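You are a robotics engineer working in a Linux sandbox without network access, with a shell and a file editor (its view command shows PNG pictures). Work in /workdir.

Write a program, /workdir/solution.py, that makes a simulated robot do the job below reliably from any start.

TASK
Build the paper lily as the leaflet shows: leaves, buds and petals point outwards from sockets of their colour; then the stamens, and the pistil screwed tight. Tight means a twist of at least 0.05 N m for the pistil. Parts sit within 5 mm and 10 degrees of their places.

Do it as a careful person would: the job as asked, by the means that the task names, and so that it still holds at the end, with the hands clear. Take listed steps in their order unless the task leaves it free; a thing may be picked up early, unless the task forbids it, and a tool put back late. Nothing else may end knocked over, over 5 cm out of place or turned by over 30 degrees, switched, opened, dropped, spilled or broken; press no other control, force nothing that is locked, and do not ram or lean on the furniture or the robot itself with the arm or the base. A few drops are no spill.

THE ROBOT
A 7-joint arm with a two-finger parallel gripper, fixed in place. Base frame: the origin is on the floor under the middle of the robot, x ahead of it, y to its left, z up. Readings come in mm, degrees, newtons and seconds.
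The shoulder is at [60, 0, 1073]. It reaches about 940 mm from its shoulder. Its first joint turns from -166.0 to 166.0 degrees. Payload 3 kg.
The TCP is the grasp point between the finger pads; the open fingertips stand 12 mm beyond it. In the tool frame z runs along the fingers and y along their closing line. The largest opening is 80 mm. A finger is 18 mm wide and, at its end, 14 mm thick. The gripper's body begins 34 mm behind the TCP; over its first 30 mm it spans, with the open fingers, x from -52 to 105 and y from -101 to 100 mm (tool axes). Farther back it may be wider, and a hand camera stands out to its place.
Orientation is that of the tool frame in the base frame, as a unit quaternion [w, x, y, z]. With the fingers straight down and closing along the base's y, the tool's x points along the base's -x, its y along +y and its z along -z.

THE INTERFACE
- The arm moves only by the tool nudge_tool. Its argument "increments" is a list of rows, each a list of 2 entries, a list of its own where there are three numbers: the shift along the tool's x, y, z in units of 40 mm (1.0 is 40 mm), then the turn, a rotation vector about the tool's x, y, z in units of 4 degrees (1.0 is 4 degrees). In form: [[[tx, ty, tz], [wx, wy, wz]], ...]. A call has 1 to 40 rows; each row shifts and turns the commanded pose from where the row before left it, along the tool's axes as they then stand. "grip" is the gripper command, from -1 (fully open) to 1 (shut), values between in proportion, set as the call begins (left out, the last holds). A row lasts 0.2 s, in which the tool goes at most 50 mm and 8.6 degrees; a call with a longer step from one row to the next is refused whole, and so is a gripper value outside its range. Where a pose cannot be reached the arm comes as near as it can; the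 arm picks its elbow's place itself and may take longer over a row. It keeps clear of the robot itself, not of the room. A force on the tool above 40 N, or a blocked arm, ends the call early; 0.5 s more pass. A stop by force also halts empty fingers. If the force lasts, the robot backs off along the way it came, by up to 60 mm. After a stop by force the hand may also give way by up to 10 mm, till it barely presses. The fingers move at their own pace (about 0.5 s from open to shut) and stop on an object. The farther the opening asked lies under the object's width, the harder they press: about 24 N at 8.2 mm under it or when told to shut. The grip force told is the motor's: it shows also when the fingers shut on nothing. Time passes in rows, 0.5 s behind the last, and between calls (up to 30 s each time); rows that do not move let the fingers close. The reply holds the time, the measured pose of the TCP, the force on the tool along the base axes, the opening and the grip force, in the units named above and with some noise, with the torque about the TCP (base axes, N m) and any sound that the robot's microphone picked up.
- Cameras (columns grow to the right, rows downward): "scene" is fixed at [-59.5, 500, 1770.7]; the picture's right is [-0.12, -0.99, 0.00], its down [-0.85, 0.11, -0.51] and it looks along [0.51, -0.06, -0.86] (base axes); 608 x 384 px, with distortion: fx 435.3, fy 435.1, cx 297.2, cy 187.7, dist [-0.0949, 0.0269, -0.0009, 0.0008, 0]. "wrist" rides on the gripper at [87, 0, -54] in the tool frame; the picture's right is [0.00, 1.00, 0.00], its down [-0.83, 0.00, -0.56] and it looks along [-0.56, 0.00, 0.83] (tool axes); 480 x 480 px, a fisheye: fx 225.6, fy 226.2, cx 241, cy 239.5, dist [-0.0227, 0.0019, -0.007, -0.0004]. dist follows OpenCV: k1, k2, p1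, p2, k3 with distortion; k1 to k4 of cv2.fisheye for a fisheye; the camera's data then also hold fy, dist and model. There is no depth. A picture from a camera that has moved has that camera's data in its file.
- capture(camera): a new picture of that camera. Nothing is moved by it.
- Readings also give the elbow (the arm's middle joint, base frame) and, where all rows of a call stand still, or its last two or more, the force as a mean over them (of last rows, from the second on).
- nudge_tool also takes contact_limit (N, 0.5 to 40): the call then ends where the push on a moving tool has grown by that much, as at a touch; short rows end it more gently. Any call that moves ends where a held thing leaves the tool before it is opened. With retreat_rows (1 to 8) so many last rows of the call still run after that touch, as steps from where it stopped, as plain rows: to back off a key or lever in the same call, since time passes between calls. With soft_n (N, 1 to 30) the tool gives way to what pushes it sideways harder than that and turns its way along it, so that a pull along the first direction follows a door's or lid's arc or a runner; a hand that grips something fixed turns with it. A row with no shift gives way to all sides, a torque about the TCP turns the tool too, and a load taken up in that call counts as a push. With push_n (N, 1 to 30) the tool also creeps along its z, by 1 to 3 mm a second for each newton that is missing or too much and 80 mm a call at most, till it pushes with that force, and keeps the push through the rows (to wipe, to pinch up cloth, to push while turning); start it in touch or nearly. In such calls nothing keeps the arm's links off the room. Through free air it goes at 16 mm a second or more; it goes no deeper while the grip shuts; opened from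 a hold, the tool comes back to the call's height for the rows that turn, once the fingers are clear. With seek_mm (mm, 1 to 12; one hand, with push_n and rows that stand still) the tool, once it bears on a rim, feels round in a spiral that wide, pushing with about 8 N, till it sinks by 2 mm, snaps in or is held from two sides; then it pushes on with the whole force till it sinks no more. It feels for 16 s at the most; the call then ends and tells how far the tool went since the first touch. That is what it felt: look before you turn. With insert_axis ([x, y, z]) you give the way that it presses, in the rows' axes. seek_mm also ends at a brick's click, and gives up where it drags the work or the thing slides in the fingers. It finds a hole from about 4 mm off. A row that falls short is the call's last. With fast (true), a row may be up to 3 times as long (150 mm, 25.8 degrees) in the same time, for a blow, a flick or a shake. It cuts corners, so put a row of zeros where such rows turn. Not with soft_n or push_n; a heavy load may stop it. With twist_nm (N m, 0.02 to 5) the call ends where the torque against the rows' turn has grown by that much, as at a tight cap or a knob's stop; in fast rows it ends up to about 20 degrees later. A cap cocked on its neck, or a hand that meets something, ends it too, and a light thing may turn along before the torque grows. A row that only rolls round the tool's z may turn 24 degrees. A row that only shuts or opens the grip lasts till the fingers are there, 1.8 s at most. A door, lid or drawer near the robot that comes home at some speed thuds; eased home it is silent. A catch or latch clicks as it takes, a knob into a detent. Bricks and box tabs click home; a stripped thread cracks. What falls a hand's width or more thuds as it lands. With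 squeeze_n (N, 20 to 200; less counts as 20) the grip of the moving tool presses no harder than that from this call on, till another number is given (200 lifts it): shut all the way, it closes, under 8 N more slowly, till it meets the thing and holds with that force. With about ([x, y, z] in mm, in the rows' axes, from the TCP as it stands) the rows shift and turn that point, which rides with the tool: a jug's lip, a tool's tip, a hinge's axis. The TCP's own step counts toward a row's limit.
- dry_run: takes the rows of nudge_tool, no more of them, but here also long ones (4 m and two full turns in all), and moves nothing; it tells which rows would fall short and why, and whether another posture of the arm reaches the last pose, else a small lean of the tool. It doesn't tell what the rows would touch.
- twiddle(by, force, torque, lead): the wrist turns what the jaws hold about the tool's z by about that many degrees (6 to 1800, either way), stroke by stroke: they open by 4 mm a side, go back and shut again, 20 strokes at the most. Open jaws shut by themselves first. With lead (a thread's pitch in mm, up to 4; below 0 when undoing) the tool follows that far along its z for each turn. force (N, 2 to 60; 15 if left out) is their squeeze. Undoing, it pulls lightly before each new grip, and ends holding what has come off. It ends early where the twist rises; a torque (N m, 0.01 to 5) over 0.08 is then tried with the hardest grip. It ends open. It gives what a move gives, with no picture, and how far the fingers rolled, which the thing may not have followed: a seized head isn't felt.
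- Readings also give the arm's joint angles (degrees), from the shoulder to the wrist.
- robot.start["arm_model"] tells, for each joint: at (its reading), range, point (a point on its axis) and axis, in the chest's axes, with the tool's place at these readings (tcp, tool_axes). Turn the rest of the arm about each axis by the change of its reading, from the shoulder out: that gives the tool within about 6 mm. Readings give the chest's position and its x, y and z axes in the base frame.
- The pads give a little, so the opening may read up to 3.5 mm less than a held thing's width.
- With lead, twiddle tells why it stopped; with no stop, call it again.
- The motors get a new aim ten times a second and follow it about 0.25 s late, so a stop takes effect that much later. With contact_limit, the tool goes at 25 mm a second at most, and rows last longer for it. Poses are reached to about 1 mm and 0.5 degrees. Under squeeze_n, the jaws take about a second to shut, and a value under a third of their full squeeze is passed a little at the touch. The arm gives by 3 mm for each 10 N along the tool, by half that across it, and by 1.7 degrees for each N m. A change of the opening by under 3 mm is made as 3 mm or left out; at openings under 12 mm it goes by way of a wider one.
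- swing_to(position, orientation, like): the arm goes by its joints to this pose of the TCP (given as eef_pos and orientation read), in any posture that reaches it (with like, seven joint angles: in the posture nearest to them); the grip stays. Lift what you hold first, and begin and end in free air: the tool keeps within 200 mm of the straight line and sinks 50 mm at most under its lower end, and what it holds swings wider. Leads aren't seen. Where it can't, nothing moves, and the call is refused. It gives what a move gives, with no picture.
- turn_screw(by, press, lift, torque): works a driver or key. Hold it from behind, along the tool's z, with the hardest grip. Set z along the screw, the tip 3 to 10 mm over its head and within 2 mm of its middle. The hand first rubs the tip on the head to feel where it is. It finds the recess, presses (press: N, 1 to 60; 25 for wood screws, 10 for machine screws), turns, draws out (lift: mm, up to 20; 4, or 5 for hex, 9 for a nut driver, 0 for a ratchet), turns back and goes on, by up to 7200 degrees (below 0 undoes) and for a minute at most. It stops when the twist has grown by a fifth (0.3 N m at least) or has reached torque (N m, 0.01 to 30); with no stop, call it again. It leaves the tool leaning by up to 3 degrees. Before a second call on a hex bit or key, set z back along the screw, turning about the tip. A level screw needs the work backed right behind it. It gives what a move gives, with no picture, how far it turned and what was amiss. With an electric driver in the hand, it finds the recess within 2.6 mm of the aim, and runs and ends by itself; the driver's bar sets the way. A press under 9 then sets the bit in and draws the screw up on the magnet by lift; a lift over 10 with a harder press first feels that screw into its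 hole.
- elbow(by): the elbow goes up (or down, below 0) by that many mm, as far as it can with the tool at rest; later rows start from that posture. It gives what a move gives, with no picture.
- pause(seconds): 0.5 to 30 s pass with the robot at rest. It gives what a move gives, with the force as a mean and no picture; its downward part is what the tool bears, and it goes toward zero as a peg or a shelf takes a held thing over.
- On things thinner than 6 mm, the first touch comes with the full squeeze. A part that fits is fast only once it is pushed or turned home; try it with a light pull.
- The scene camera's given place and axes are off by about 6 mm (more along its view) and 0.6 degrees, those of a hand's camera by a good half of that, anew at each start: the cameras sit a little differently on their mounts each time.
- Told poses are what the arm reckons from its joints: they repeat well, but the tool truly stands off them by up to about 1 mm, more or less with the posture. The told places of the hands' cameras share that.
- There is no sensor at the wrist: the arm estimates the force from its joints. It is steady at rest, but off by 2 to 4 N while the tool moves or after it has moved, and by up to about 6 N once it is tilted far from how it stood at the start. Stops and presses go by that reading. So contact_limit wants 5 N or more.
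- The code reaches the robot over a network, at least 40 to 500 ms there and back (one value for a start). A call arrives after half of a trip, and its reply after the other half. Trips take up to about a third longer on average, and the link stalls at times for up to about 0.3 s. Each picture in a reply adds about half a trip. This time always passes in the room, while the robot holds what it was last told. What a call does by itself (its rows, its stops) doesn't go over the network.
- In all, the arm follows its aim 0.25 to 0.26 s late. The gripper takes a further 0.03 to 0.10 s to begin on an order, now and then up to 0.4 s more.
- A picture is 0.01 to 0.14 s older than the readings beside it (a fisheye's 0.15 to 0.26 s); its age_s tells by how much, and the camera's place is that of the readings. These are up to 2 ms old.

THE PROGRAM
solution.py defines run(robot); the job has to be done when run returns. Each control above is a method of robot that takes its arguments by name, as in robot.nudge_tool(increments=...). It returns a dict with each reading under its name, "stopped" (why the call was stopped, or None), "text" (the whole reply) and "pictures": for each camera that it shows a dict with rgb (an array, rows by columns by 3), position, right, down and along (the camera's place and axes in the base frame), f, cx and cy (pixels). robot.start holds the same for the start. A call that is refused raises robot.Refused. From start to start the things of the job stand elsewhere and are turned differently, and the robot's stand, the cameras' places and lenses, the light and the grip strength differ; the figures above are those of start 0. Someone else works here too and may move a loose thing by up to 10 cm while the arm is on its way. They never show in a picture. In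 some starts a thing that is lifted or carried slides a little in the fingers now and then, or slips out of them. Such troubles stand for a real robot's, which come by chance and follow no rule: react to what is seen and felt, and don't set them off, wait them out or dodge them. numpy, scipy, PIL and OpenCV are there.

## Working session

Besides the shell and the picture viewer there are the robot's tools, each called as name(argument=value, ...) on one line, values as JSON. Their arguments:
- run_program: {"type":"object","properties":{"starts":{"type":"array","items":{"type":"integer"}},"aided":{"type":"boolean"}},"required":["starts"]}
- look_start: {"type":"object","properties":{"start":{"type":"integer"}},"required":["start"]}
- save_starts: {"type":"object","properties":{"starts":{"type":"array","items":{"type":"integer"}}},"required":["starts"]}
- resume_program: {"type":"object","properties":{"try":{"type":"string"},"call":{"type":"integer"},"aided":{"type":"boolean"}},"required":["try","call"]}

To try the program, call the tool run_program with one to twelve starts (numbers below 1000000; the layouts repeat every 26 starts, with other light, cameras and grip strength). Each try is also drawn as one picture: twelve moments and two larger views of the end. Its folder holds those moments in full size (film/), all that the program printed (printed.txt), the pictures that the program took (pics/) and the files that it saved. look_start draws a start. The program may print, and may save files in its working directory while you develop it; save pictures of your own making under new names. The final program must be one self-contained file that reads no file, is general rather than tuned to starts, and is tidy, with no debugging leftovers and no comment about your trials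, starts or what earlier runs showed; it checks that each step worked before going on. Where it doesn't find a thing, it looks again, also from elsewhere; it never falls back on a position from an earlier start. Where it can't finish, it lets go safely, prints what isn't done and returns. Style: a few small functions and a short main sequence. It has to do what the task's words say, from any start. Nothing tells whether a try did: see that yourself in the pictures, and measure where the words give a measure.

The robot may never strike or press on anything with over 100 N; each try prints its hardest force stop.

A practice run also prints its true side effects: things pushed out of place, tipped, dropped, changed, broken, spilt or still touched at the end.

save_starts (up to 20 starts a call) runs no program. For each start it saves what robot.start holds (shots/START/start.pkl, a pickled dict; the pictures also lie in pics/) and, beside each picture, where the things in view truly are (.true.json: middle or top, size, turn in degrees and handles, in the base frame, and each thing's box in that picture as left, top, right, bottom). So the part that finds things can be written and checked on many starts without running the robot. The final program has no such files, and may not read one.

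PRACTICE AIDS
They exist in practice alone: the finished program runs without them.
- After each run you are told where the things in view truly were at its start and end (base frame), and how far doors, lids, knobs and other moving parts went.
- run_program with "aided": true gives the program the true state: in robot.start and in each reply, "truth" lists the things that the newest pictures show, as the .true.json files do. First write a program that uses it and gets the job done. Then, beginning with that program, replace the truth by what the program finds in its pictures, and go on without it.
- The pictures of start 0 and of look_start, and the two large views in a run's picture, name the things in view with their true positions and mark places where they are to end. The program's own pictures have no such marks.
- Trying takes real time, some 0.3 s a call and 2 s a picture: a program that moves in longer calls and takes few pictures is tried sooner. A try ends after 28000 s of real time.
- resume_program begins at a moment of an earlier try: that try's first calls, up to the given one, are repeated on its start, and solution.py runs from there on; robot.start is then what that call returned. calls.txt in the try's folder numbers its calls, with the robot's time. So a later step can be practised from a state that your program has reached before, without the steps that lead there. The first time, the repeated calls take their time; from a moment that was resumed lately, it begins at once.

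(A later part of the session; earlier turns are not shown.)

run_program(starts=[27,28,30,31,35,36,29,32])

```text
start 27: the program ran to its end; ended at 2051 s after 1155 calls; force stops 4, the hardest at 46 N; side effects: none; picture: runs/037_start27/film.png
truly, at the start (base frame, mm): flower stand middle [311.0, 391.0, 809.0], turned 63.0 degrees; paper leaf middle [3.0, 668.0, 749.0], turned -52.0 degrees; paper leaf middle [296.0, 847.0, 745.0], turned -45.0 degrees; paper leaf middle [316.0, 637.0, 745.0], turned -48.0 degrees; paper bud middle [639.0, -37.0, 747.0], turned 32.0 degrees; paper bud middle [554.0, 64.0, 750.0], turned -91.0 degrees; pink petal middle [43.0, 782.0, 749.0], turned -51.0 degrees; pink petal middle [166.0, 477.0, 749.0], turned 85.0 degrees; pink petal middle [402.0, 522.0, 745.0], turned -115.0 degrees; red petal middle [528.0, 396.0, 746.0], turned 41.0 degrees; red petal middle [583.0, 270.0, 773.0], turned 44.0 degrees; red petal middle [635.0, 217.0, 773.0], turned 44.0 degrees; stamen ring middle [776.0, 281.0, 766.0], turned 142.0 degrees; pistil middle [462.0, 173.0, 783.0], turned -136.0 degrees; peg board middle [98.0, 599.0, 750.0], turned -42.0 degrees
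truly, at the end (base frame, mm): flower stand middle [311.0, 391.0, 809.0], turned 63.0 degrees; paper leaf middle [316.0, 291.0, 780.0], turned -87.0 degrees; paper leaf middle [395.0, 446.0, 780.0], turned 33.0 degrees; paper leaf middle [221.0, 436.0, 780.0], turned 153.0 degrees; paper bud middle [290.0, 426.0, 809.0], turned -178.0 degrees; paper bud middle [313.0, 428.0, 816.0], turned -118.0 degrees; pink petal middle [43.0, 782.0, 749.0], turned -51.0 degrees; pink petal middle [672.0, 63.0, 745.0], turned -73.0 degrees; pink petal middle [402.0, 522.0, 745.0], turned -115.0 degrees; red petal middle [528.0, 396.0, 746.0], turned 41.0 degrees; red petal middle [583.0, 270.0, 773.0], turned 44.0 degrees; red petal middle [635.0, 217.0, 773.0], turned 44.0 degrees; stamen ring middle [776.0, 281.0, 766.0], turned 142.0 degrees; pistil middle [744.0, 148.0, 774.0], turned -96.0 degrees; peg board middle [98.0, 599.0, 750.0], turned -42.0 degrees
Stopped: no bud is to be seen. Not done: 2 x bud, 3 x pink petal, 3 x red petal, 1 x stamen ring, 1 x pistil, tightening the pistil.
mounted 3 calls 1155 cpu 118 troubles 16 ['c248 the leaf is not where it was', 'c424 the bud slipped out of the fingers', 'c461 the bud is not where it was', 'c538 stopped in row 6: the force on the tool passed its limit at ']

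start 28: the program ran to its end; ended at 2751 s after 1703 calls; force stops 0; side effects: none; picture: runs/037_start28/film.png
truly, at the start (base frame, mm): flower stand middle [629.0, 290.0, 809.0], turned 41.0 degrees; paper leaf middle [188.0, 647.0, 745.0], turned 19.0 degrees; paper leaf middle [477.0, 357.0, 745.0], turned 58.0 degrees; paper leaf middle [320.0, 560.0, 749.0], turned -101.0 degrees; paper bud middle [587.0, -89.0, 738.0], turned 50.0 degrees; paper bud middle [734.0, -134.0, 747.0], turned 124.0 degrees; pink petal middle [370.0, 728.0, 745.0], turned -163.0 degrees; pink petal middle [484.0, 496.0, 745.0], turned 79.0 degrees; pink petal middle [334.0, 277.0, 745.0], turned 64.0 degrees; red petal middle [529.0, 77.0, 746.0], turned -104.0 degrees; red petal middle [890.0, 150.0, 746.0], turned 165.0 degrees; red petal middle [818.0, 19.0, 756.0], turned 163.0 degrees; stamen ring middle [441.0, 237.0, 766.0], turned 53.0 degrees; pistil middle [629.0, 14.0, 783.0], turned -135.0 degrees; peg board middle [247.0, 460.0, 750.0], turned -45.0 degrees; leaflet middle [746.0, 489.0, 873.0], turned -43.0 degrees
truly, at the end (base frame, mm): flower stand middle [629.0, 290.0, 809.0], turned 41.0 degrees; paper leaf middle [728.0, 308.0, 780.0], turned 11.0 degrees; paper leaf middle [563.0, 366.0, 780.0], turned 131.0 degrees; paper leaf middle [596.0, 195.0, 780.0], turned -109.0 degrees; paper bud middle [542.0, 273.0, 786.0], turned -169.0 degrees; paper bud middle [658.0, 373.0, 786.0], turned 71.0 degrees; pink petal middle [607.0, 226.0, 852.0], turned -109.0 degrees; pink petal middle [586.0, 341.0, 852.0], turned 131.0 degrees; pink petal middle [695.0, 302.0, 852.0], turned 11.0 degrees; red petal middle [650.0, 349.0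, 865.0], turned 71.0 degrees; red petal middle [568.0, 278.0, 865.0], turned -169.0 degrees; red petal middle [670.0, 242.0, 865.0], turned -49.0 degrees; stamen ring middle [630.0, 289.0, 879.0], turned -19.0 degrees; pistil middle [537.0, 521.0, 747.0], turned -141.0 degrees; leaflet middle [746.0, 489.0, 873.0], turned -43.0 degrees; peg board middle [249.0, 460.0, 750.0], turned -45.0 degrees
Stopped: the pistil does not get to its seat. Not done: 1 x pistil, tightening the pistil.
mounted 12 calls 1703 cpu 217 troubles 14 ['c518 the pink petal slipped out of the fingers', 'c552 the fingers missed the pink petal', 'c593 it found no way there; nothing moved', 'c595 it found no way there; nothing moved']

start 30: the program ran to its end; ended at 1239 s after 933 calls; force stops 0; side effects: none; picture: runs/037_start30/film.png
truly, at the start (base frame, mm): flower stand middle [635.0, 343.0, 809.0], turned 117.0 degrees; paper leaf middle [255.0, 707.0, 745.0], turned 133.0 degrees; paper leaf middle [306.0, 296.0, 745.0], turned 129.0 degrees; paper leaf middle [527.0, 497.0, 745.0], turned -149.0 degrees; paper bud middle [660.0, 235.0, 747.0], turned -79.0 degrees; paper bud middle [588.0, 18.0, 747.0], turned -46.0 degrees; pink petal middle [494.0, 298.0, 745.0], turned -42.0 degrees; pink petal middle [496.0, 572.0, 745.0], turned 55.0 degrees; pink petal middle [469.0, 188.0, 745.0], turned -129.0 degrees; red petal middle [566.0, 150.0, 746.0], turned -53.0 degrees; red petal middle [829.0, 269.0, 746.0], turned 62.0 degrees; red petal middle [854.0, -3.0, 751.0], turned 177.0 degrees; stamen ring middle [817.0, -143.0, 766.0], turned 125.0 degrees; pistil middle [700.0, 14.0, 783.0], turned -135.0 degrees
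truly, at the end (base frame, mm): flower stand middle [635.0, 343.0, 809.0], turned 117.0 degrees; paper leaf middle [640.0, 443.0, 780.0], turned 87.0 degrees; paper leaf middle [720.0, 288.0, 780.0], turned -33.0 degrees; paper bud middle [269.0, 689.0, 753.0], turned -179.0 degrees; pink petal middle [496.0, 572.0, 745.0], turned 55.0 degrees; pink petal middle [469.0, 188.0, 745.0], turned -129.0 degrees; red petal middle [414.0, 647.0, 746.0], turned 59.0 degrees; red petal middle [183.0, 642.0, 746.0], turned 119.0 degrees; red petal middle [854.0, -3.0, 751.0], turned 177.0 degrees; stamen ring middle [817.0, -143.0, 766.0], turned 125.0 degrees; pistil middle [397.0, 294.0, 774.0], turned -129.0 degrees; peg board middle [318.0, 460.0, 750.0], turned -45.0 degrees
Stopped: the bud does not get to its seat. Not done: 2 x bud, 3 x pink petal, 3 x red petal, 1 x stamen ring, 1 x pistil, tightening the pistil.
mounted 3 calls 933 cpu 104 troubles 1 ['c932 the bud does not get to its seat']

start 31: the program ran to its end; ended at 1586 s after 845 calls; force stops 0; side effects: none; picture: runs/037_start31/film.png
truly, at the start (base frame, mm): flower stand middle [542.0, 289.0, 809.0], turned -114.0 degrees; paper leaf middle [305.0, 261.0, 745.0], turned -49.0 degrees; paper leaf middle [416.0, 184.0, 745.0], turned -137.0 degrees; paper leaf middle [130.0, 596.0, 745.0], turned 17.0 degrees; paper bud middle [489.0, 72.0, 747.0], turned -82.0 degrees; paper bud middle [859.0, -21.0, 747.0], turned 90.0 degrees; pink petal middle [320.0, 687.0, 745.0], turned -169.0 degrees; pink petal middle [442.0, 405.0, 745.0], turned 23.0 degrees; pink petal middle [124.0, 417.0, 752.0], turned 81.0 degrees; red petal middle [469.0, 92.0, 746.0], turned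 -104.0 degrees; red petal middle [768.0, -148.0, 746.0], turned 174.0 degrees; red petal middle [660.0, 184.0, 746.0], turned -34.0 degrees; stamen ring middle [726.0, 8.0, 775.0], turned 92.0 degrees; pistil middle [629.0, 14.0, 783.0], turned -135.0 degrees; peg board middle [247.0, 460.0, 750.0], turned -45.0 degrees
truly, at the end (base frame, mm): flower stand middle [542.0, 289.0, 809.0], turned -114.0 degrees; paper leaf middle [461.0, 230.0, 780.0], turned -144.0 degrees; paper leaf middle [531.0, 389.0, 780.0], turned 96.0 degrees; paper leaf middle [635.0, 249.0, 780.0], turned -24.0 degrees; paper bud middle [552.0, 201.0, 786.0], turned -84.0 degrees; paper bud middle [172.0, 675.0, 754.0], turned 120.0 degrees; pink petal middle [320.0, 687.0, 745.0], turned -169.0 degrees; pink petal middle [442.0, 405.0, 745.0], turned 23.0 degrees; pink petal middle [124.0, 417.0, 752.0], turned 81.0 degrees; red petal middle [337.0, 599.0, 746.0], turned 121.0 degrees; red petal middle [768.0, -148.0, 746.0], turned 174.0 degrees; red petal middle [442.0, 554.0, 746.0], turned 119.0 degrees; stamen ring middle [726.0, 8.0, 775.0], turned 92.0 degrees; pistil middle [629.0, 14.0, 783.0], turned -135.0 degrees; peg board middle [247.0, 460.0, 750.0], turned -45.0 degrees
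Stopped: the bud does not get to its seat. Not done: 1 x bud, 3 x pink petal, 3 x red petal, 1 x stamen ring, 1 x pistil, tightening the pistil.
mounted 4 calls 845 cpu 98 troubles 1 ['c844 the bud does not get to its seat']

start 35: the program ran to its end; ended at 1818 s after 1082 calls; force stops 0; side effects: none; picture: runs/037_start35/film.png
truly, at the start (base frame, mm): flower stand middle [625.0, 477.0, 809.0], turned 125.0 degrees; paper leaf middle [448.0, 355.0, 745.0], turned -99.0 degrees; paper leaf middle [371.0, 302.0, 745.0], turned 132.0 degrees; paper leaf middle [625.0, 287.0, 745.0], turned -68.0 degrees; paper bud middle [597.0, 80.0, 751.0], turned -149.0 degrees; paper bud middle [722.0, 355.0, 747.0], turned 70.0 degrees; pink petal middle [471.0, 778.0, 745.0], turned -95.0 degrees; pink petal middle [397.0, 609.0, 767.0], turned 45.0 degrees; pink petal middle [299.0, 423.0, 749.0], turned 61.0 degrees; red petal middle [819.0, 207.0, 751.0], turned -114.0 degrees; red petal middle [921.0, -18.0, 746.0], turned 91.0 degrees; red petal middle [814.0, -69.0, 746.0], turned -36.0 degrees; stamen ring middle [683.0, -1.0, 766.0], turned 47.0 degrees; pistil middle [700.0, 85.0, 783.0], turned -135.0 degrees; peg board middle [742.0, 106.0, 750.0], turned -45.0 degrees
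truly, at the end (base frame, mm): flower stand middle [610.0, 463.0, 809.0], turned 125.0 degrees; paper leaf middle [701.0, 421.0, 780.0], turned -25.0 degrees; paper leaf middle [600.0, 564.0, 780.0], turned 95.0 degrees; paper leaf middle [527.0, 405.0, 780.0], turned -145.0 degrees; paper bud middle [529.0, 500.0, 786.0], turned 155.0 degrees; pink petal middle [604.0, 530.0, 852.0], turned 95.0 degrees; pink petal middle [555.0, 424.0, 852.0], turned -145.0 degrees; pink petal middle [671.0, 436.0, 853.0], turned -25.0 degrees; red petal middle [553.0, 490.0, 865.0], turned 155.0 degrees; red petal middle [616.0, 377.0, 795.0], turned -86.0 degrees; stamen ring middle [683.0, -1.0, 766.0], turned 47.0 degrees; pistil middle [553.0, 129.0, 747.0], turned -149.0 degrees; peg board middle [318.0, 531.0, 750.0], turned -45.0 degrees; leaflet middle [752.0, 637.0, 873.0], turned -42.0 degrees; peg board middle [742.0, 106.0, 750.0], turned -45.0 degrees
Stopped: the red petal lies where the hand cannot get at it. Not done: 2 x red petal, 1 x stamen ring, 1 x pistil, tightening the pistil.
mounted 9 calls 1082 cpu 157 troubles 11 ['c620 the pistil slipped out of the fingers', 'c883 the red petal is not where it was', 'c905 the red petal lies where the hand cannot get at it', 'c927 the red petal lies where the hand cannot get at it']

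start 36: the program ran to its end; ended at 2040 s after 1169 calls; force stops 0; side effects: none; picture: runs/037_start36/film.png
truly, at the start (base frame, mm): flower stand middle [568.0, 431.0, 809.0], turned 70.0 degrees; paper leaf middle [410.0, 529.0, 745.0], turned 45.0 degrees; paper leaf middle [147.0, 749.0, 745.0], turned 179.0 degrees; paper leaf middle [487.0, 320.0, 745.0], turned -41.0 degrees; paper bud middle [635.0, 71.0, 773.0], turned 47.0 degrees; paper bud middle [797.0, -8.0, 747.0], turned 129.0 degrees; pink petal middle [285.0, 368.0, 745.0], turned -34.0 degrees; pink petal middle [374.0, 830.0, 745.0], turned -77.0 degrees; pink petal middle [154.0, 510.0, 751.0], turned 50.0 degrees; red petal middle [471.0, 214.0, 746.0], turned -107.0 degrees; red petal middle [650.0, 255.0, 756.0], turned -131.0 degrees; red petal middle [884.0, 281.0, 746.0], turned -27.0 degrees; stamen ring middle [387.0, 273.0, 766.0], turned -122.0 degrees; pistil middle [594.0, 101.0, 783.0], turned -133.0 degrees; peg board middle [212.0, 566.0, 750.0], turned -45.0 degrees
truly, at the end (base frame, mm): flower stand middle [568.0, 431.0, 809.0], turned 70.0 degrees; paper leaf middle [586.0, 332.0, 780.0], turned -80.0 degrees; paper leaf middle [645.0, 496.0, 780.0], turned 40.0 degrees; paper leaf middle [473.0, 465.0, 780.0], turned 160.0 degrees; paper bud middle [500.0, 374.0, 786.0], turned -140.0 degrees; pink petal middle [505.0, 454.0, 852.0], turned 160.0 degrees; pink petal middle [619.0, 474.0, 852.0], turned 40.0 degrees; pink petal middle [580.0, 365.0, 852.0], turned -80.0 degrees; red petal middle [627.0, 410.0, 865.0], turned -20.0 degrees; red petal middle [557.0, 492.0, 865.0], turned 100.0 degrees; red petal middle [520.0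, 390.0, 865.0], turned -140.0 degrees; stamen ring middle [568.0, 431.0, 879.0], turned -175.0 degrees; pistil middle [568.0, 431.0, 902.0], turned 125.0 degrees; leaflet middle [647.0, 681.0, 873.0], turned -38.0 degrees; peg board middle [636.0, 125.0, 750.0], turned -43.0 degrees
mounted 13 calls 1169 cpu 143 troubles 1 ['c942 the red petal is not where it was']

start 29: the program ran to its end; ended at 2617 s after 1491 calls; force stops 0; side effects: none; picture: runs/037_start29/film.png
truly, at the start (base frame, mm): flower stand middle [600.0, 297.0, 809.0], turned -134.0 degrees; paper leaf middle [596.0, 608.0, 745.0], turned 116.0 degrees; paper leaf middle [138.0, 490.0, 745.0], turned -62.0 degrees; paper leaf middle [284.0, 390.0, 749.0], turned 62.0 degrees; paper bud middle [693.0, 161.0, 750.0], turned 153.0 degrees; paper bud middle [787.0, -138.0, 750.0], turned -71.0 degrees; pink petal middle [629.0, 444.0, 745.0], turned -21.0 degrees; pink petal middle [408.0, 330.0, 745.0], turned -175.0 degrees; pink petal middle [519.0, 540.0, 745.0], turned -166.0 degrees; red petal middle [489.0, 201.0, 746.0], turned 81.0 degrees; red petal middle [881.0, 187.0, 746.0], turned -11.0 degrees; red petal middle [914.0, -71.0, 746.0], turned 3.0 degrees; stamen ring middle [757.0, 355.0, 766.0], turned 40.0 degrees; pistil middle [695.0, -17.0, 783.0], turned -130.0 degrees
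truly, at the end (base frame, mm): flower stand middle [599.0, 297.0, 809.0], turned -135.0 degrees; paper leaf middle [502.0, 270.0, 780.0], turned -165.0 degrees; red petal middle [596.0, 233.0, 757.0], turned -137.0 degrees; pistil middle [162.0, 682.0, 747.0], turned -109.0 degrees; peg board middle [298.0, 500.0, 750.0], turned -42.0 degrees
Stopped: the pistil is not where it was. Not done: 1 x red petal, 1 x stamen ring, 1 x pistil, tightening the pistil.
mounted 10 calls 1491 cpu 508 troubles 12 ['c827 the red petal sits badly in the fingers', 'c966 the red petal is not where it was', 'c1238 the red petal is not where it was', 'c1294 the red petal lies where the hand cannot get at it']

start 32: the program ran to its end; ended at 2227 s after 1374 calls; force stops 0; side effects: none; picture: runs/037_start32/film.png
truly, at the start (base frame, mm): flower stand middle [497.0, 340.0, 809.0], turned -147.0 degrees; paper leaf middle [179.0, 350.0, 749.0], turned 108.0 degrees; paper leaf middle [405.0, 251.0, 745.0], turned -48.0 degrees; paper leaf middle [147.0, 585.0, 745.0], turned 61.0 degrees; paper bud middle [548.0, 198.0, 747.0], turned 21.0 degrees; paper bud middle [738.0, -77.0, 750.0], turned -53.0 degrees; pink petal middle [330.0, 741.0, 745.0], turned 131.0 degrees; pink petal middle [386.0, 640.0, 745.0], turned -121.0 degrees; pink petal middle [411.0, 554.0, 745.0], turned 49.0 degrees; red petal middle [681.0, 323.0, 746.0], turned -137.0 degrees; red petal middle [848.0, 124.0, 746.0], turned 12.0 degrees; red petal middle [765.0, 30.0, 773.0], turned 44.0 degrees; stamen ring middle [510.0, 34.0, 775.0], turned 7.0 degrees; pistil middle [591.0, -13.0, 783.0], turned -136.0 degrees; peg board middle [247.0, 460.0, 750.0], turned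 -45.0 degrees
truly, at the end (base frame, mm): flower stand middle [497.0, 340.0, 809.0], turned -147.0 degrees; paper leaf middle [543.0, 430.0, 780.0], turned 63.0 degrees; paper leaf middle [552.0, 256.0, 780.0], turned -57.0 degrees; paper leaf middle [397.0, 335.0, 780.0], turned -177.0 degrees; paper bud middle [457.0, 261.0, 786.0], turned -117.0 degrees; paper bud middle [585.0, 345.0, 786.0], turned 3.0 degrees; pink petal middle [430.0, 337.0, 852.0], turned -177.0 degrees; pink petal middle [528.0, 400.0, 852.0], turned 63.0 degrees; pink petal middle [534.0, 284.0, 852.0], turned -57.0 degrees; red petal middle [469.0, 284.0, 865.0], turned -117.0 degrees; red petal middle [470.0, 384.0, 794.0], turned 81.0 degrees; red petal middle [560.0, 343.0, 865.0], turned 3.0 degrees; stamen ring middle [509.0, 29.0, 775.0], turned 7.0 degrees; pistil middle [591.0, -17.0, 783.0], turned -136.0 degrees
Stopped: no red petal is to be seen. Not done: 1 x red petal, 1 x stamen ring, 1 x pistil, tightening the pistil.
mounted 10 calls 1374 cpu 132 troubles 10 ['c931 the red petal is not where it was', 'c981 no red petal is to be seen', 'c1029 no red petal is to be seen', 'c1079 no red petal is to be seen']
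```

```bash
cd /workdir; ./sm 037_start30 280 470 | grep -E "@|carry" | cut -c1-100; echo; ./sm 037_start28 1330 1560 | grep -E "@|carry|TROU|held-" | cut -c1-100 | head -24
```

```text
c286 @leaf 290 669 754 133 17 0.4 r731 low -1.2
c286 carry 2.4 r0l18i stand(638 390 776 87 0 0) gap 2.8
c353 @leaf 638 390 776 87 2.8 -0.6 r726 low 22
c362 @bud 677 270 747 -99 -18 133 r641 low 0.1
c362 carry 49 r-140l0i table4(308 681 747 180 -18 133) gap 0.3
c396 @bud 309 681 747 179 -18 134 r724 low -0.4
c396 carry 48 r-140l0i table4(308 681 747 180 -18 134) gap 0
c426 @bud 309 681 747 179 -18 134 r724 low -0.4
c426 carry 48 r-140l0i table4(308 681 747 180 -18 134) gap 0
c454 @bud 309 681 747 -180 -18 135 r724 low -0.2
c454 carry 48 r-140l0i table4(308 681 748 180 -18 135) gap 0

c1335 held-plan -0.1 0 -0.1 0.1 0 -0.1
c1357 @red 611 286 855 -169 2.8 0.9 r581 low 101
c1364 @stamen ring 440 236 739 172 -0.1 0.4 r448 low -0.1
c1364 carry 0 r-0l0o stand(628 289 852 100 0 0.1) gap 0
c1378 held-plan 0.5 0.4 -0.3 -0.6 0.1 0.3
c1401 @stamen ring 629 289 852 100 -0.1 0.1 r639 low 112
c1421 TROUBLE the pistil is not where it was
c1442 @pistil 540 438 744 -84 -74 72 r628 low -0.8
c1442 carry none
c1462 @pistil 539 438 745 -87 -74 75 r628 low 0.3
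c1462 carry none
c1480 @pistil 540 463 744 -91 -23 85 r642 low -0.6
c1480 carry none
c1496 @pistil 543 442 744 -73 -24 85 r621 low -0.6
c1496 carry none
c1516 @pistil 541 450 745 -80 -27 86 r628 low 0
c1516 carry none
c1534 @pistil 539 457 744 -80 -28 86 r632 low -0.3
c1534 carry none
c1555 @pistil 540 461 744 -78 -18 85 r635 low -0.5
c1555 carry none
```

```bash
cd /workdir; ./sm 037_start27 400 760 "40 N" | grep -vE "m[0-9]+ cpu|  lay |let_go" | cut -c1-110 | head -50
```

```text
c413 @bud 309 409 855 93 2.6 0.8 r512 low 101
c413 carry 5.9 r0l36i stand(307 439 775 93 0 0) gap 1.4
c424 TROUBLE the bud slipped out of the fingers
c461 TROUBLE the bud is not where it was
c482 @bud 600 -48 744 31 -1.4 81 r583 low -0.3
c482 carry 14 r-80l15i stand(326 383 855 -26 0 0) gap 0
c494 held-plan 0.5 0 -0.9 0.1 0.9 0
c494 insert stand(326 383 855 -26 0 0) gap 0
c518 @bud 327 382 855 -27 1.4 0.2 r473 low 101
c518 carry 5.8 r0l36i stand(308 439 775 93 0 0) gap 1.4
c532 held-plan -0.9 0.1 0.2 0.3 0.1 0.1
c532 insert stand(308 439 775 93 0 0) gap 0.9
c538 {} op 8.3 g21 F 3.0 1.3 0.3 stopped in row 6: the force on the tool passed its limit at 40 N (the reading
c538 TROUBLE stopped in row 6: the force on the tool passed its limit at 40 N (the readings are from after the
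c539 lay table4(640 -74 754 0 -17 -0.2)
c571 @bud 632 -74 753 -2.6 27 -9.0 r619 low -0.2
c571 carry 3.5 r0l36i stand(307 439 775 93 0 0) gap 3.2
c585 held-plan -0.5 0.1 0.2 0.4 -1.0 -0.1
c585 insert stand(307 439 775 93 0 0) gap 2.3
c591 {} op 8.3 g23 F 0.6 2.2 0.3 stopped in row 5: the force on the tool passed its limit at 40 N (the reading
c591 TROUBLE stopped in row 5: the force on the tool passed its limit at 40 N (the readings are from after the
c592 lay table4(640 -74 754 0 -18 -0.4)
c623 @bud 638 -74 753 -1.1 27 -4.0 r624 low -0.7
c623 carry 7.7 r0l30i stand(307 439 775 93 0 0) gap 6.3
c636 held-plan -0.5 0.1 0.1 0.3 -0.5 0
c636 insert stand(307 439 775 93 0 0) gap 5.6
c642 TROUBLE stopped in row 6: the force on the tool passed its limit at 46 N (the readings are from after the
c643 lay table4(636 -74 754 0 -9.4 -0.1)
c674 @bud 641 -69 744 -12 0.2 78 r622 low -0.9
c674 carry 14 r-80l15i stand(326 383 855 -26 0 0) gap 0
c687 held-plan 0.3 0.2 0 -2.1 -0.9 -0.3
c687 insert stand(326 383 855 -26 0 0) gap 0
c702 cl6 op 16 g19 F 0.9 -2.8 2.1 stopped in row 5
c713 @bud 327 382 855 -26 2.0 0.2 r473 low 101
c713 carry 5.9 r0l36i stand(308 439 775 93 0 0) gap 1.4
c729 held-plan -0.8 0 0.3 -0.3 -0.4 0.4
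c729 insert stand(308 439 775 93 0 0) gap 0.7
c735 {} op 8.3 g19 F 1.9 0.2 -0.9 stopped in row 6: the force on the tool passed its limit at 40 N (the readin
c735 TROUBLE stopped in row 6: the force on the tool passed its limit at 40 N (the readings are from after the
c736 lay table4(640 -74 754 0 -18 0.4)
```

```bash
cd /workdir; ./lg 037_start35 820 868 | grep -vE "follow_b" | cut -c1-125; echo; ./lg 037_start32 865 915 | grep -vE "follow_b" | cut -c1-125
```

```text
c820 sq25 op 10.8 g23 F -1.2 -1.0 1.2 
c825 f216 see_held red petal v 161 q 0.84 (0.84 0.75) d 0.1 -0.2 -0.3 0.1 -1.4 0.1
c825 f217 board_stayed board v 160 q 0.89 d -0.7 -0.0 0.0 0.0 -0.0 0.0
c825 f218 board_stayed board v 161 q 0.89 d -0.2 -0.4 0.0 -0.0 -0.0 -0.1
c825 take_hold -> held-plan 0.1 -0.2 -0.5 0.1 -1.5 0.1
c825 insert stand(611.4 445.5 855.5 -84.7 0.0 0.2) gap 1.4
c829 f219 see_held red petal v 162 q 0.92 (0.92 0.96) d 0.3 -0.2 -0.0 0.2 -0.9 0.0
c829 f220 aim_at flower v 162 q 0.66 (0.66 0.67) d 0.2 -0.2 0.0 -0.0 0.0 -0.0
c834 f221 see_held red petal v 163 q 0.68 (0.68 0.45) d 0.5 -0.2 0.1 0.3 1.0 -0.1
c834 f222 aim_at stand v 162 163 q 0.69 d -0.1 -0.4 -0.2 0.0 0.0 0.2
c838 f223 see_held red petal v 164 q 0.50 (0.16 0.50) d 8.9 -0.0 3.4 0.4 -1.5 0.1
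c845 f224 see_held red petal v 165 q 0.56 (0.06 0.56) d 10.9 -0.1 -3.7 1.1 10.0 -0.1
c852 f225 see_held red petal v 166 q 0.41 (0.19 0.41) d 5.9 0.2 -1.2 1.9 1.9 0.0
c859 f226 see_held red petal v 167 q 0.24 (0.24 0.27) d -0.2 0.1 0.1 0.0 0.0 0.1
c859 f227 <genexpr> red petal v 167 q 0.19 (0.19 0.39) d 0.0 0.3 -0.1 0.4 -0.2 0.5
c859 f228 <genexpr> red petal v 167 q 0.09 (0.09 0.16) d 0.0 0.4 0.0 0.6 -0.1 0.1
c859 f229 <genexpr> red petal v 167 q 0.08 (0.08 0.13) d 0.0 0.5 0.0 -0.5 0.0 0.7
c860 let_go off -0.0 0.5 0.6 0.2 0.3 -0.0
c862 advance === red petal m9 cpu126

c869 f275 pick red petal v 171 q 0.64 d 0.3 0.3 -0.7 -0.8 1.0 0.2
c869 f276 pick red petal v 169 170 171 q 0.76 d -0.1 -0.2 0.1 -1.1 1.2 0.0
c874 sq25 op 8.4 g24 F 0.2 0.6 0.4 
c879 f277 see_held red petal v 172 q 0.88 (0.88 1.00) d -0.5 -0.1 -0.8 0.2 -0.9 0.0
c879 f278 board_stayed board v 171 q 0.83 d -0.2 0.7 0.2 0.0 -0.0 0.1
c879 f279 board_stayed board v 172 q 0.88 d -0.8 0.4 0.1 0.0 -0.0 -0.3
c879 take_hold -> held-plan -0.6 -0.1 -0.5 0.2 -0.6 0.0
c879 insert stand(487.9 355.8 855.8 123.0 0.0 -0.0) gap 1.1
c883 f280 see_held red petal v 173 q 0.94 (0.94 0.89) d 0.0 -0.0 0.1 0.7 -0.7 -0.5
c883 f281 aim_at flower v 173 q 0.71 (0.71 0.72) d -0.3 -0.4 0.0 0.0 -0.0 -0.0
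c886 f282 see_held red petal v 174 q 0.79 (0.79 0.53) d -0.1 -0.1 -0.2 -0.1 -0.1 0.3
c886 f283 aim_at stand v 173 174 q 0.67 d -0.2 0.5 -0.2 -0.0 -0.0 0.0
c890 f284 see_held red petal v 175 q 0.48 (0.17 0.48) d 5.8 0.6 3.3 -0.8 1.4 0.2
c894 cl9 op 8.4 g24 F 0.8 0.3 0.8 stopped in row 11
c896 f285 see_held red petal v 176 q 0.10 (0.10 0.33) d 0.0 0.0 0.1 -0.0 -0.4 0.0
c896 f286 <genexpr> red petal v 176 q 0.13 (0.13 0.14) d 0.3 -1.2 0.2 1.6 -0.3 -1.1
c896 f287 <genexpr> red petal v 176 q 0.44 (0.19 0.44) d 0.7 -0.5 3.0 6.0 -3.3 3.7
c896 f288 <genexpr> red petal v 176 q 0.11 (0.11 0.15) d 0.0 -1.2 -0.0 1.3 0.1 -1.1
c899 cl9 op 8.4 g24 F 0.4 1.0 2.0 stopped in row 11
c901 f289 see_held red petal v 177 q 0.10 (0.10 0.35) d -0.2 0.0 -0.2 -0.1 -0.3 0.0
c901 f290 <genexpr> red petal v 177 q 0.12 (0.12 0.14) d 0.3 -1.2 0.2 1.6 -0.4 -0.9
c901 f291 <genexpr> red petal v 177 q 0.18 (0.18 0.35) d 0.3 -1.3 0.2 1.7 -0.4 -0.6
c901 f292 <genexpr> red petal v 177 q 0.12 (0.12 0.13) d 0.1 -1.2 0.1 1.4 -0.1 -1.1
c906 cl9 op 8.4 g24 F 0.0 1.0 0.8 stopped in row 11
c908 f293 see_held red petal v 178 q 0.46 (0.35 0.46) d 0.9 0.0 3.6 2.8 -1.1 2.7
c909 cl6 op 8.4 g24 F -0.3 0.8 0.9 stopped in row 4
c909 let_go off -1.0 -1.7 4.7 -3.6 -1.2 -2.4
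c911 advance === red petal m10 cpu108
```

```bash
cd /workdir; S=330 P=30 C=4 ./py dev/show.py 037_start35 f219 f221 f223 f224; cp tmp/a.png tmp/b.png;  S=330 P=30 C=4 ./py dev/show.py 037_start32 f280 f282 f284 f285; ./py - <<'E'
E
python3 -c "
import cv2,numpy as np
cv2.imwrite('tmp/a.png',np.vstack([cv2.imread('tmp/b.png'),cv2.imread('tmp/a.png')]))"; ./sm 037_start35 800 825 | grep carry; ./sm 037_start32 860 870 | grep carry
```

```text
c811 carry 0.6 r0l0i stand(611 445 855 -84 0 0.2) gap 0.9
c864 carry 0.5 r0l0i stand(487 355 855 123 0 0) gap 0.7
```

View /workdir/tmp/a.png

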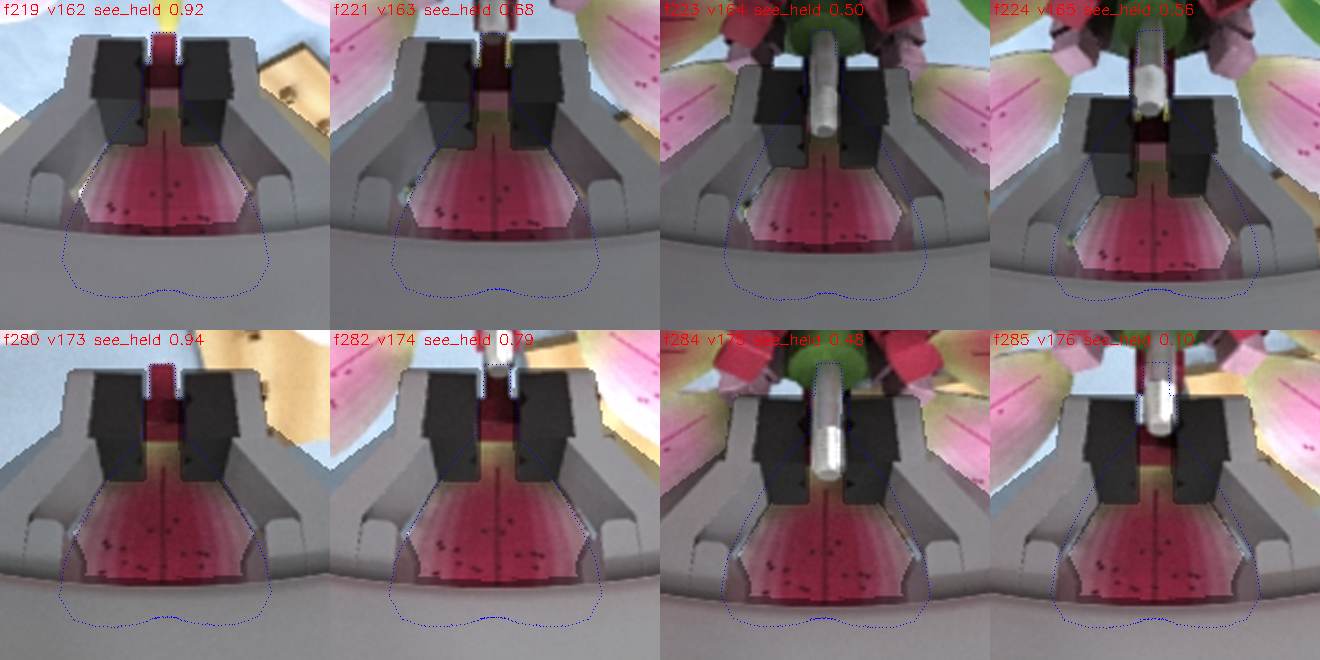

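```bash
cd /workdir; ./sm 037_start30 40 280 "clear" | grep -E "@|carry|stroke|clear|TROU" | cut -c1-105 | head -24; echo; ./sm 037_start29 790 1000 | grep -vE "m[0-9]+ cpu" | cut -c1-105 | head -30
```

```text
c45 clear 
c52 @red 816 226 752 62 19 -44 r809 low 0
c52 carry 11 r26l-12o table4(211 608 752 120 19 -44) gap 0
c83 @red 533 179 752 -52 18 -44 r534 low 0
c83 carry 10 r26l0o table4(399 604 752 60 18 -44) gap 0
c115 @pink 461 328 754 -41 19 0.2 r527 low 0
c115 carry 1.7 r-0l0o table1(574 152 754 -120 20 0) gap 0
c142 @bud 663 275 745 -79 -1.7 80 r638 low -0.1
c142 carry none
c142 stroke -> op0 x0 about x53 -35 none
c142 stroke -> op16 x0 about x53 -35 r-0l0o at 11 51 29 st579 exp 693 257 745 -114 -1.7 80
c149 @pistil 700 14 748 -3.8 -0.2 0.1 r640 low 8.3
c162 stroke -> op14 x0 about x53 -35 r-0l-0o at 10 52 30 st578 exp 693 257 745 -114 -1.7 80
c192 @leaf 338 255 754 128 17 0.7 r384 low -1.1
c192 carry 2.1 r0l24i stand(592 320 776 -152 0 0) gap 0
c231 @leaf 592 320 776 -152 2.9 0.9 r574 low 22
c238 @leaf 571 523 754 -148 16 0.6 r684 low -0.7
c238 carry 1.6 r0l18i stand(675 316 776 -32 0 0) gap 2.5
c278 @leaf 676 316 776 -32 3.2 0.5 r717 low 22

c796 held-plan -0.7 0 -0.1 -0.3 -0.8 0.3
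c796 insert stand(595 278 855 -104 0 0) gap 0.7
c807 cl9 op 8.4 g25 F -0.2 -0.1 2.0 stopped in row 10
c823 insert stand(595 278 855 -104 0 0) gap 2.3
c827 TROUBLE the red sits badly in the fingers
c828 lay table1(14 605 753 0 24 0)
c836 cl8 op 8.1 g24 F 2.6 1.4 0 stopped in row 5
c836 let_go off -0.4 0.1 1.8 0.2 -0.4 -0.1
c858 @red 870 -82 752 3.8 19 -43 r855 low 0
c858 carry 19 r26l-24o holde(834 8.7 763 -40 0 0) gap 6.5
c876 held-plan -0.6 -0.2 0.7 0.3 0.6 -0.7
c876 insert holde(835 7.5 763 -40 0 0) gap 6.1
c894 let_go off -0.5 -0.6 5.2 0.9 0 0
c903 @red 835 7.8 764 -40 2.4 2.1 r807 low 10
c903 carry 0.6 r0l0i stand(595 278 855 -104 0 0) gap 0.9
c917 held-plan -0.1 0.1 -0.5 -0.1 -1.7 0
c917 insert stand(595 278 855 -104 0 0) gap 1.4
c943 let_go off -0.4 -0.3 -0.5 -0.1 0.2 -0.2
c966 TROUBLE the red is not where it was
c987 @red 605 270 772 -111 33 -35 r586 low 0.4
c987 carry none
c987 stroke -> op0 x0 about x91 -120 none
c987 stroke -> op16 x0 about x91 -120 none
c987 stroke -> op0 x0 about x91 -90 none
c987 stroke -> op16 x0 about x91 -90 none
c987 stroke -> op0 x0 about x91 20 none
c987 stroke -> op16 x0 about x91 20 none
c987 stroke -> op0 x0 about x91 -20 none
c987 stroke -> op16 x0 about x91 -20 none
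c987 stroke -> op0 x0 about x91 -60 none
```

```bash
cd /workdir; ./sm 037_start28 490 1300 | grep -E "@|carry|stroke|TROU|SHORT" | cut -c1-100 | head -60
```

```text
c496 @pink 615 306 849 131 4.1 1.0 r626 low 95
c503 @pink 313 236 754 63 19 0.2 r388 low 0
c503 carry 3.8 r0l12i stand(622 269 849 -109 0 0) gap 5.8
c518 TROUBLE the pink slipped out of the fingers
c540 @pink 307 207 758 65 -6.0 -171 r361 low -3.5
c540 carry 51 r180l20o table4(163 613 762 120 -6.0 -171) gap 0
c552 TROUBLE the fingers missed the pink
c575 @pink 340 294 748 -111 -19 178 r366 low 0.5
c575 carry 29 r-180l0i table8(10 601 831 0 82 0) gap 2.1
c591 SHORT 318 -233 0.7 -52 80 6.6 z 129 F 0.2 0.1 -1.1 st 623 [ 164 -80 -90 134 -91 111 -105] clock
c593 TROUBLE it found no way there; nothing moved
c595 TROUBLE it found no way there; nothing moved
c599 TROUBLE the pink slipped out of the fingers
c622 @pink 412 741 754 -163 19 0.6 r791 low 0
c622 carry 3.7 r0l18i stand(622 269 849 -109 0 -0.1) gap 5.6
c667 @pink 621 267 853 -109 13 -0.9 r592 low 99
c667 carry 4.2 r0l24i stand(622 269 849 -109 0 -0.1) gap 5.1
c702 @pink 622 269 849 -109 3.1 -1.3 r594 low 95
c709 @pink -83 605 746 0 -19 178 r612 low -0.3
c709 carry 28 r180l-10i table8(10 601 831 0 82 0) gap 0
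c711 SHORT 4.7 -0.1 -3.5 -5.9 0.5 9.7 z 90 F 0.5 -1.7 -0.6 st 583 [114 39 -3 98 -29 60 119] clock: 1
c713 TROUBLE it found no way there; nothing moved
c715 TROUBLE it found no way there; nothing moved
c738 @pink -83 605 746 0 -20 178 r612 low 0
c738 carry 30 r180l-30o table8(1.3 618 831 60 82 0) gap 0
c769 @pink -23 593 753 44 14 -38 r633 low 0
c769 carry 16 r26l0o holde(136 455 763 135 0 0) gap 1.4
c789 TROUBLE the pink slipped out of the fingers
c826 TROUBLE the pink is not where it was
c849 @pink 36 511 753 -47 16 38 r472 low 0
c849 carry 15 r-26l0o holde(140 454 763 45 0 0) gap 0.4
c889 @pink 138 456 764 45 3.7 0.6 r498 low 10
c889 carry 3.5 r0l24i stand(649 293 849 11 0 0) gap 5.1
c927 @pink 650 293 849 11 3.6 0.6 r700 low 95
c934 @red 547 117 752 -104 19 42 r469 low 0
c934 carry 13 r-26l0o holde(640 -45 762 45 0 0) gap 0.4
c974 @red 640 -45 764 45 1.7 0.8 r609 low 10
c974 carry 0.5 r0l0i stand(635 306 855 70 0 0.1) gap 0.7
c1010 @red 635 307 855 71 2.7 -0.1 r682 low 101
c1017 @red 934 146 752 165 19 -43 r840 low 0
c1017 carry none
c1017 stroke -> op0 x0 about x88 -90 none
c1017 stroke -> op16 x0 about x88 -90 r-1l-35o at 29 -38 32 st667 exp 842 54 752 75 19 -43
c1024 @pistil 629 14 748 31 -0.5 0.2 r569 low 8.4
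c1027 SHORT -2.1 -1.7 0.7 0.1 -0.6 7.7 z 131 F 0.5 -1.4 -0.7 st 479 [ 162 -21 -161 124 -11 35 119] c
c1041 stroke -> op14 x0 about x88 -90 r-1l-35o at 29 -38 32 st667 exp 842 54 752 75 19 -43
c1052 TROUBLE the pistil slipped out of the fingers
c1073 @red 842 56 752 89 20 -43 r774 low -1.8
c1073 carry 13 r26l0o holde(716 79 762 -44 0 0) gap 0.4
c1120 @red -53 602 753 -0.6 24 0.2 r605 low 0
c1120 carry 0.8 r0l0i stand(641 276 855 -49 0.1 0) gap 0.9
c1131 TROUBLE the red slipped out of the fingers
c1152 @red 859 1.4 750 148 0.3 -53 r755 low 0
c1152 carry 17 r35l6i holde(718 82 762 45 0 0) gap 4.4
c1193 @red 718 82 764 45 2.0 -0.7 r696 low 10
c1193 carry 0.6 r0l0i stand(641 276 855 -49 0.1 0) gap 0.9
c1230 @red 641 275 855 -49 2.2 0.4 r655 low 101
c1237 @red -56 618 752 -22 20 -43 r620 low -1.1
c1237 carry 14 r26l0o holde(138 455 763 -44 0 0) gap 0.4
c1277 @red 139 455 764 -44 2.1 -2.3 r441 low 10
```

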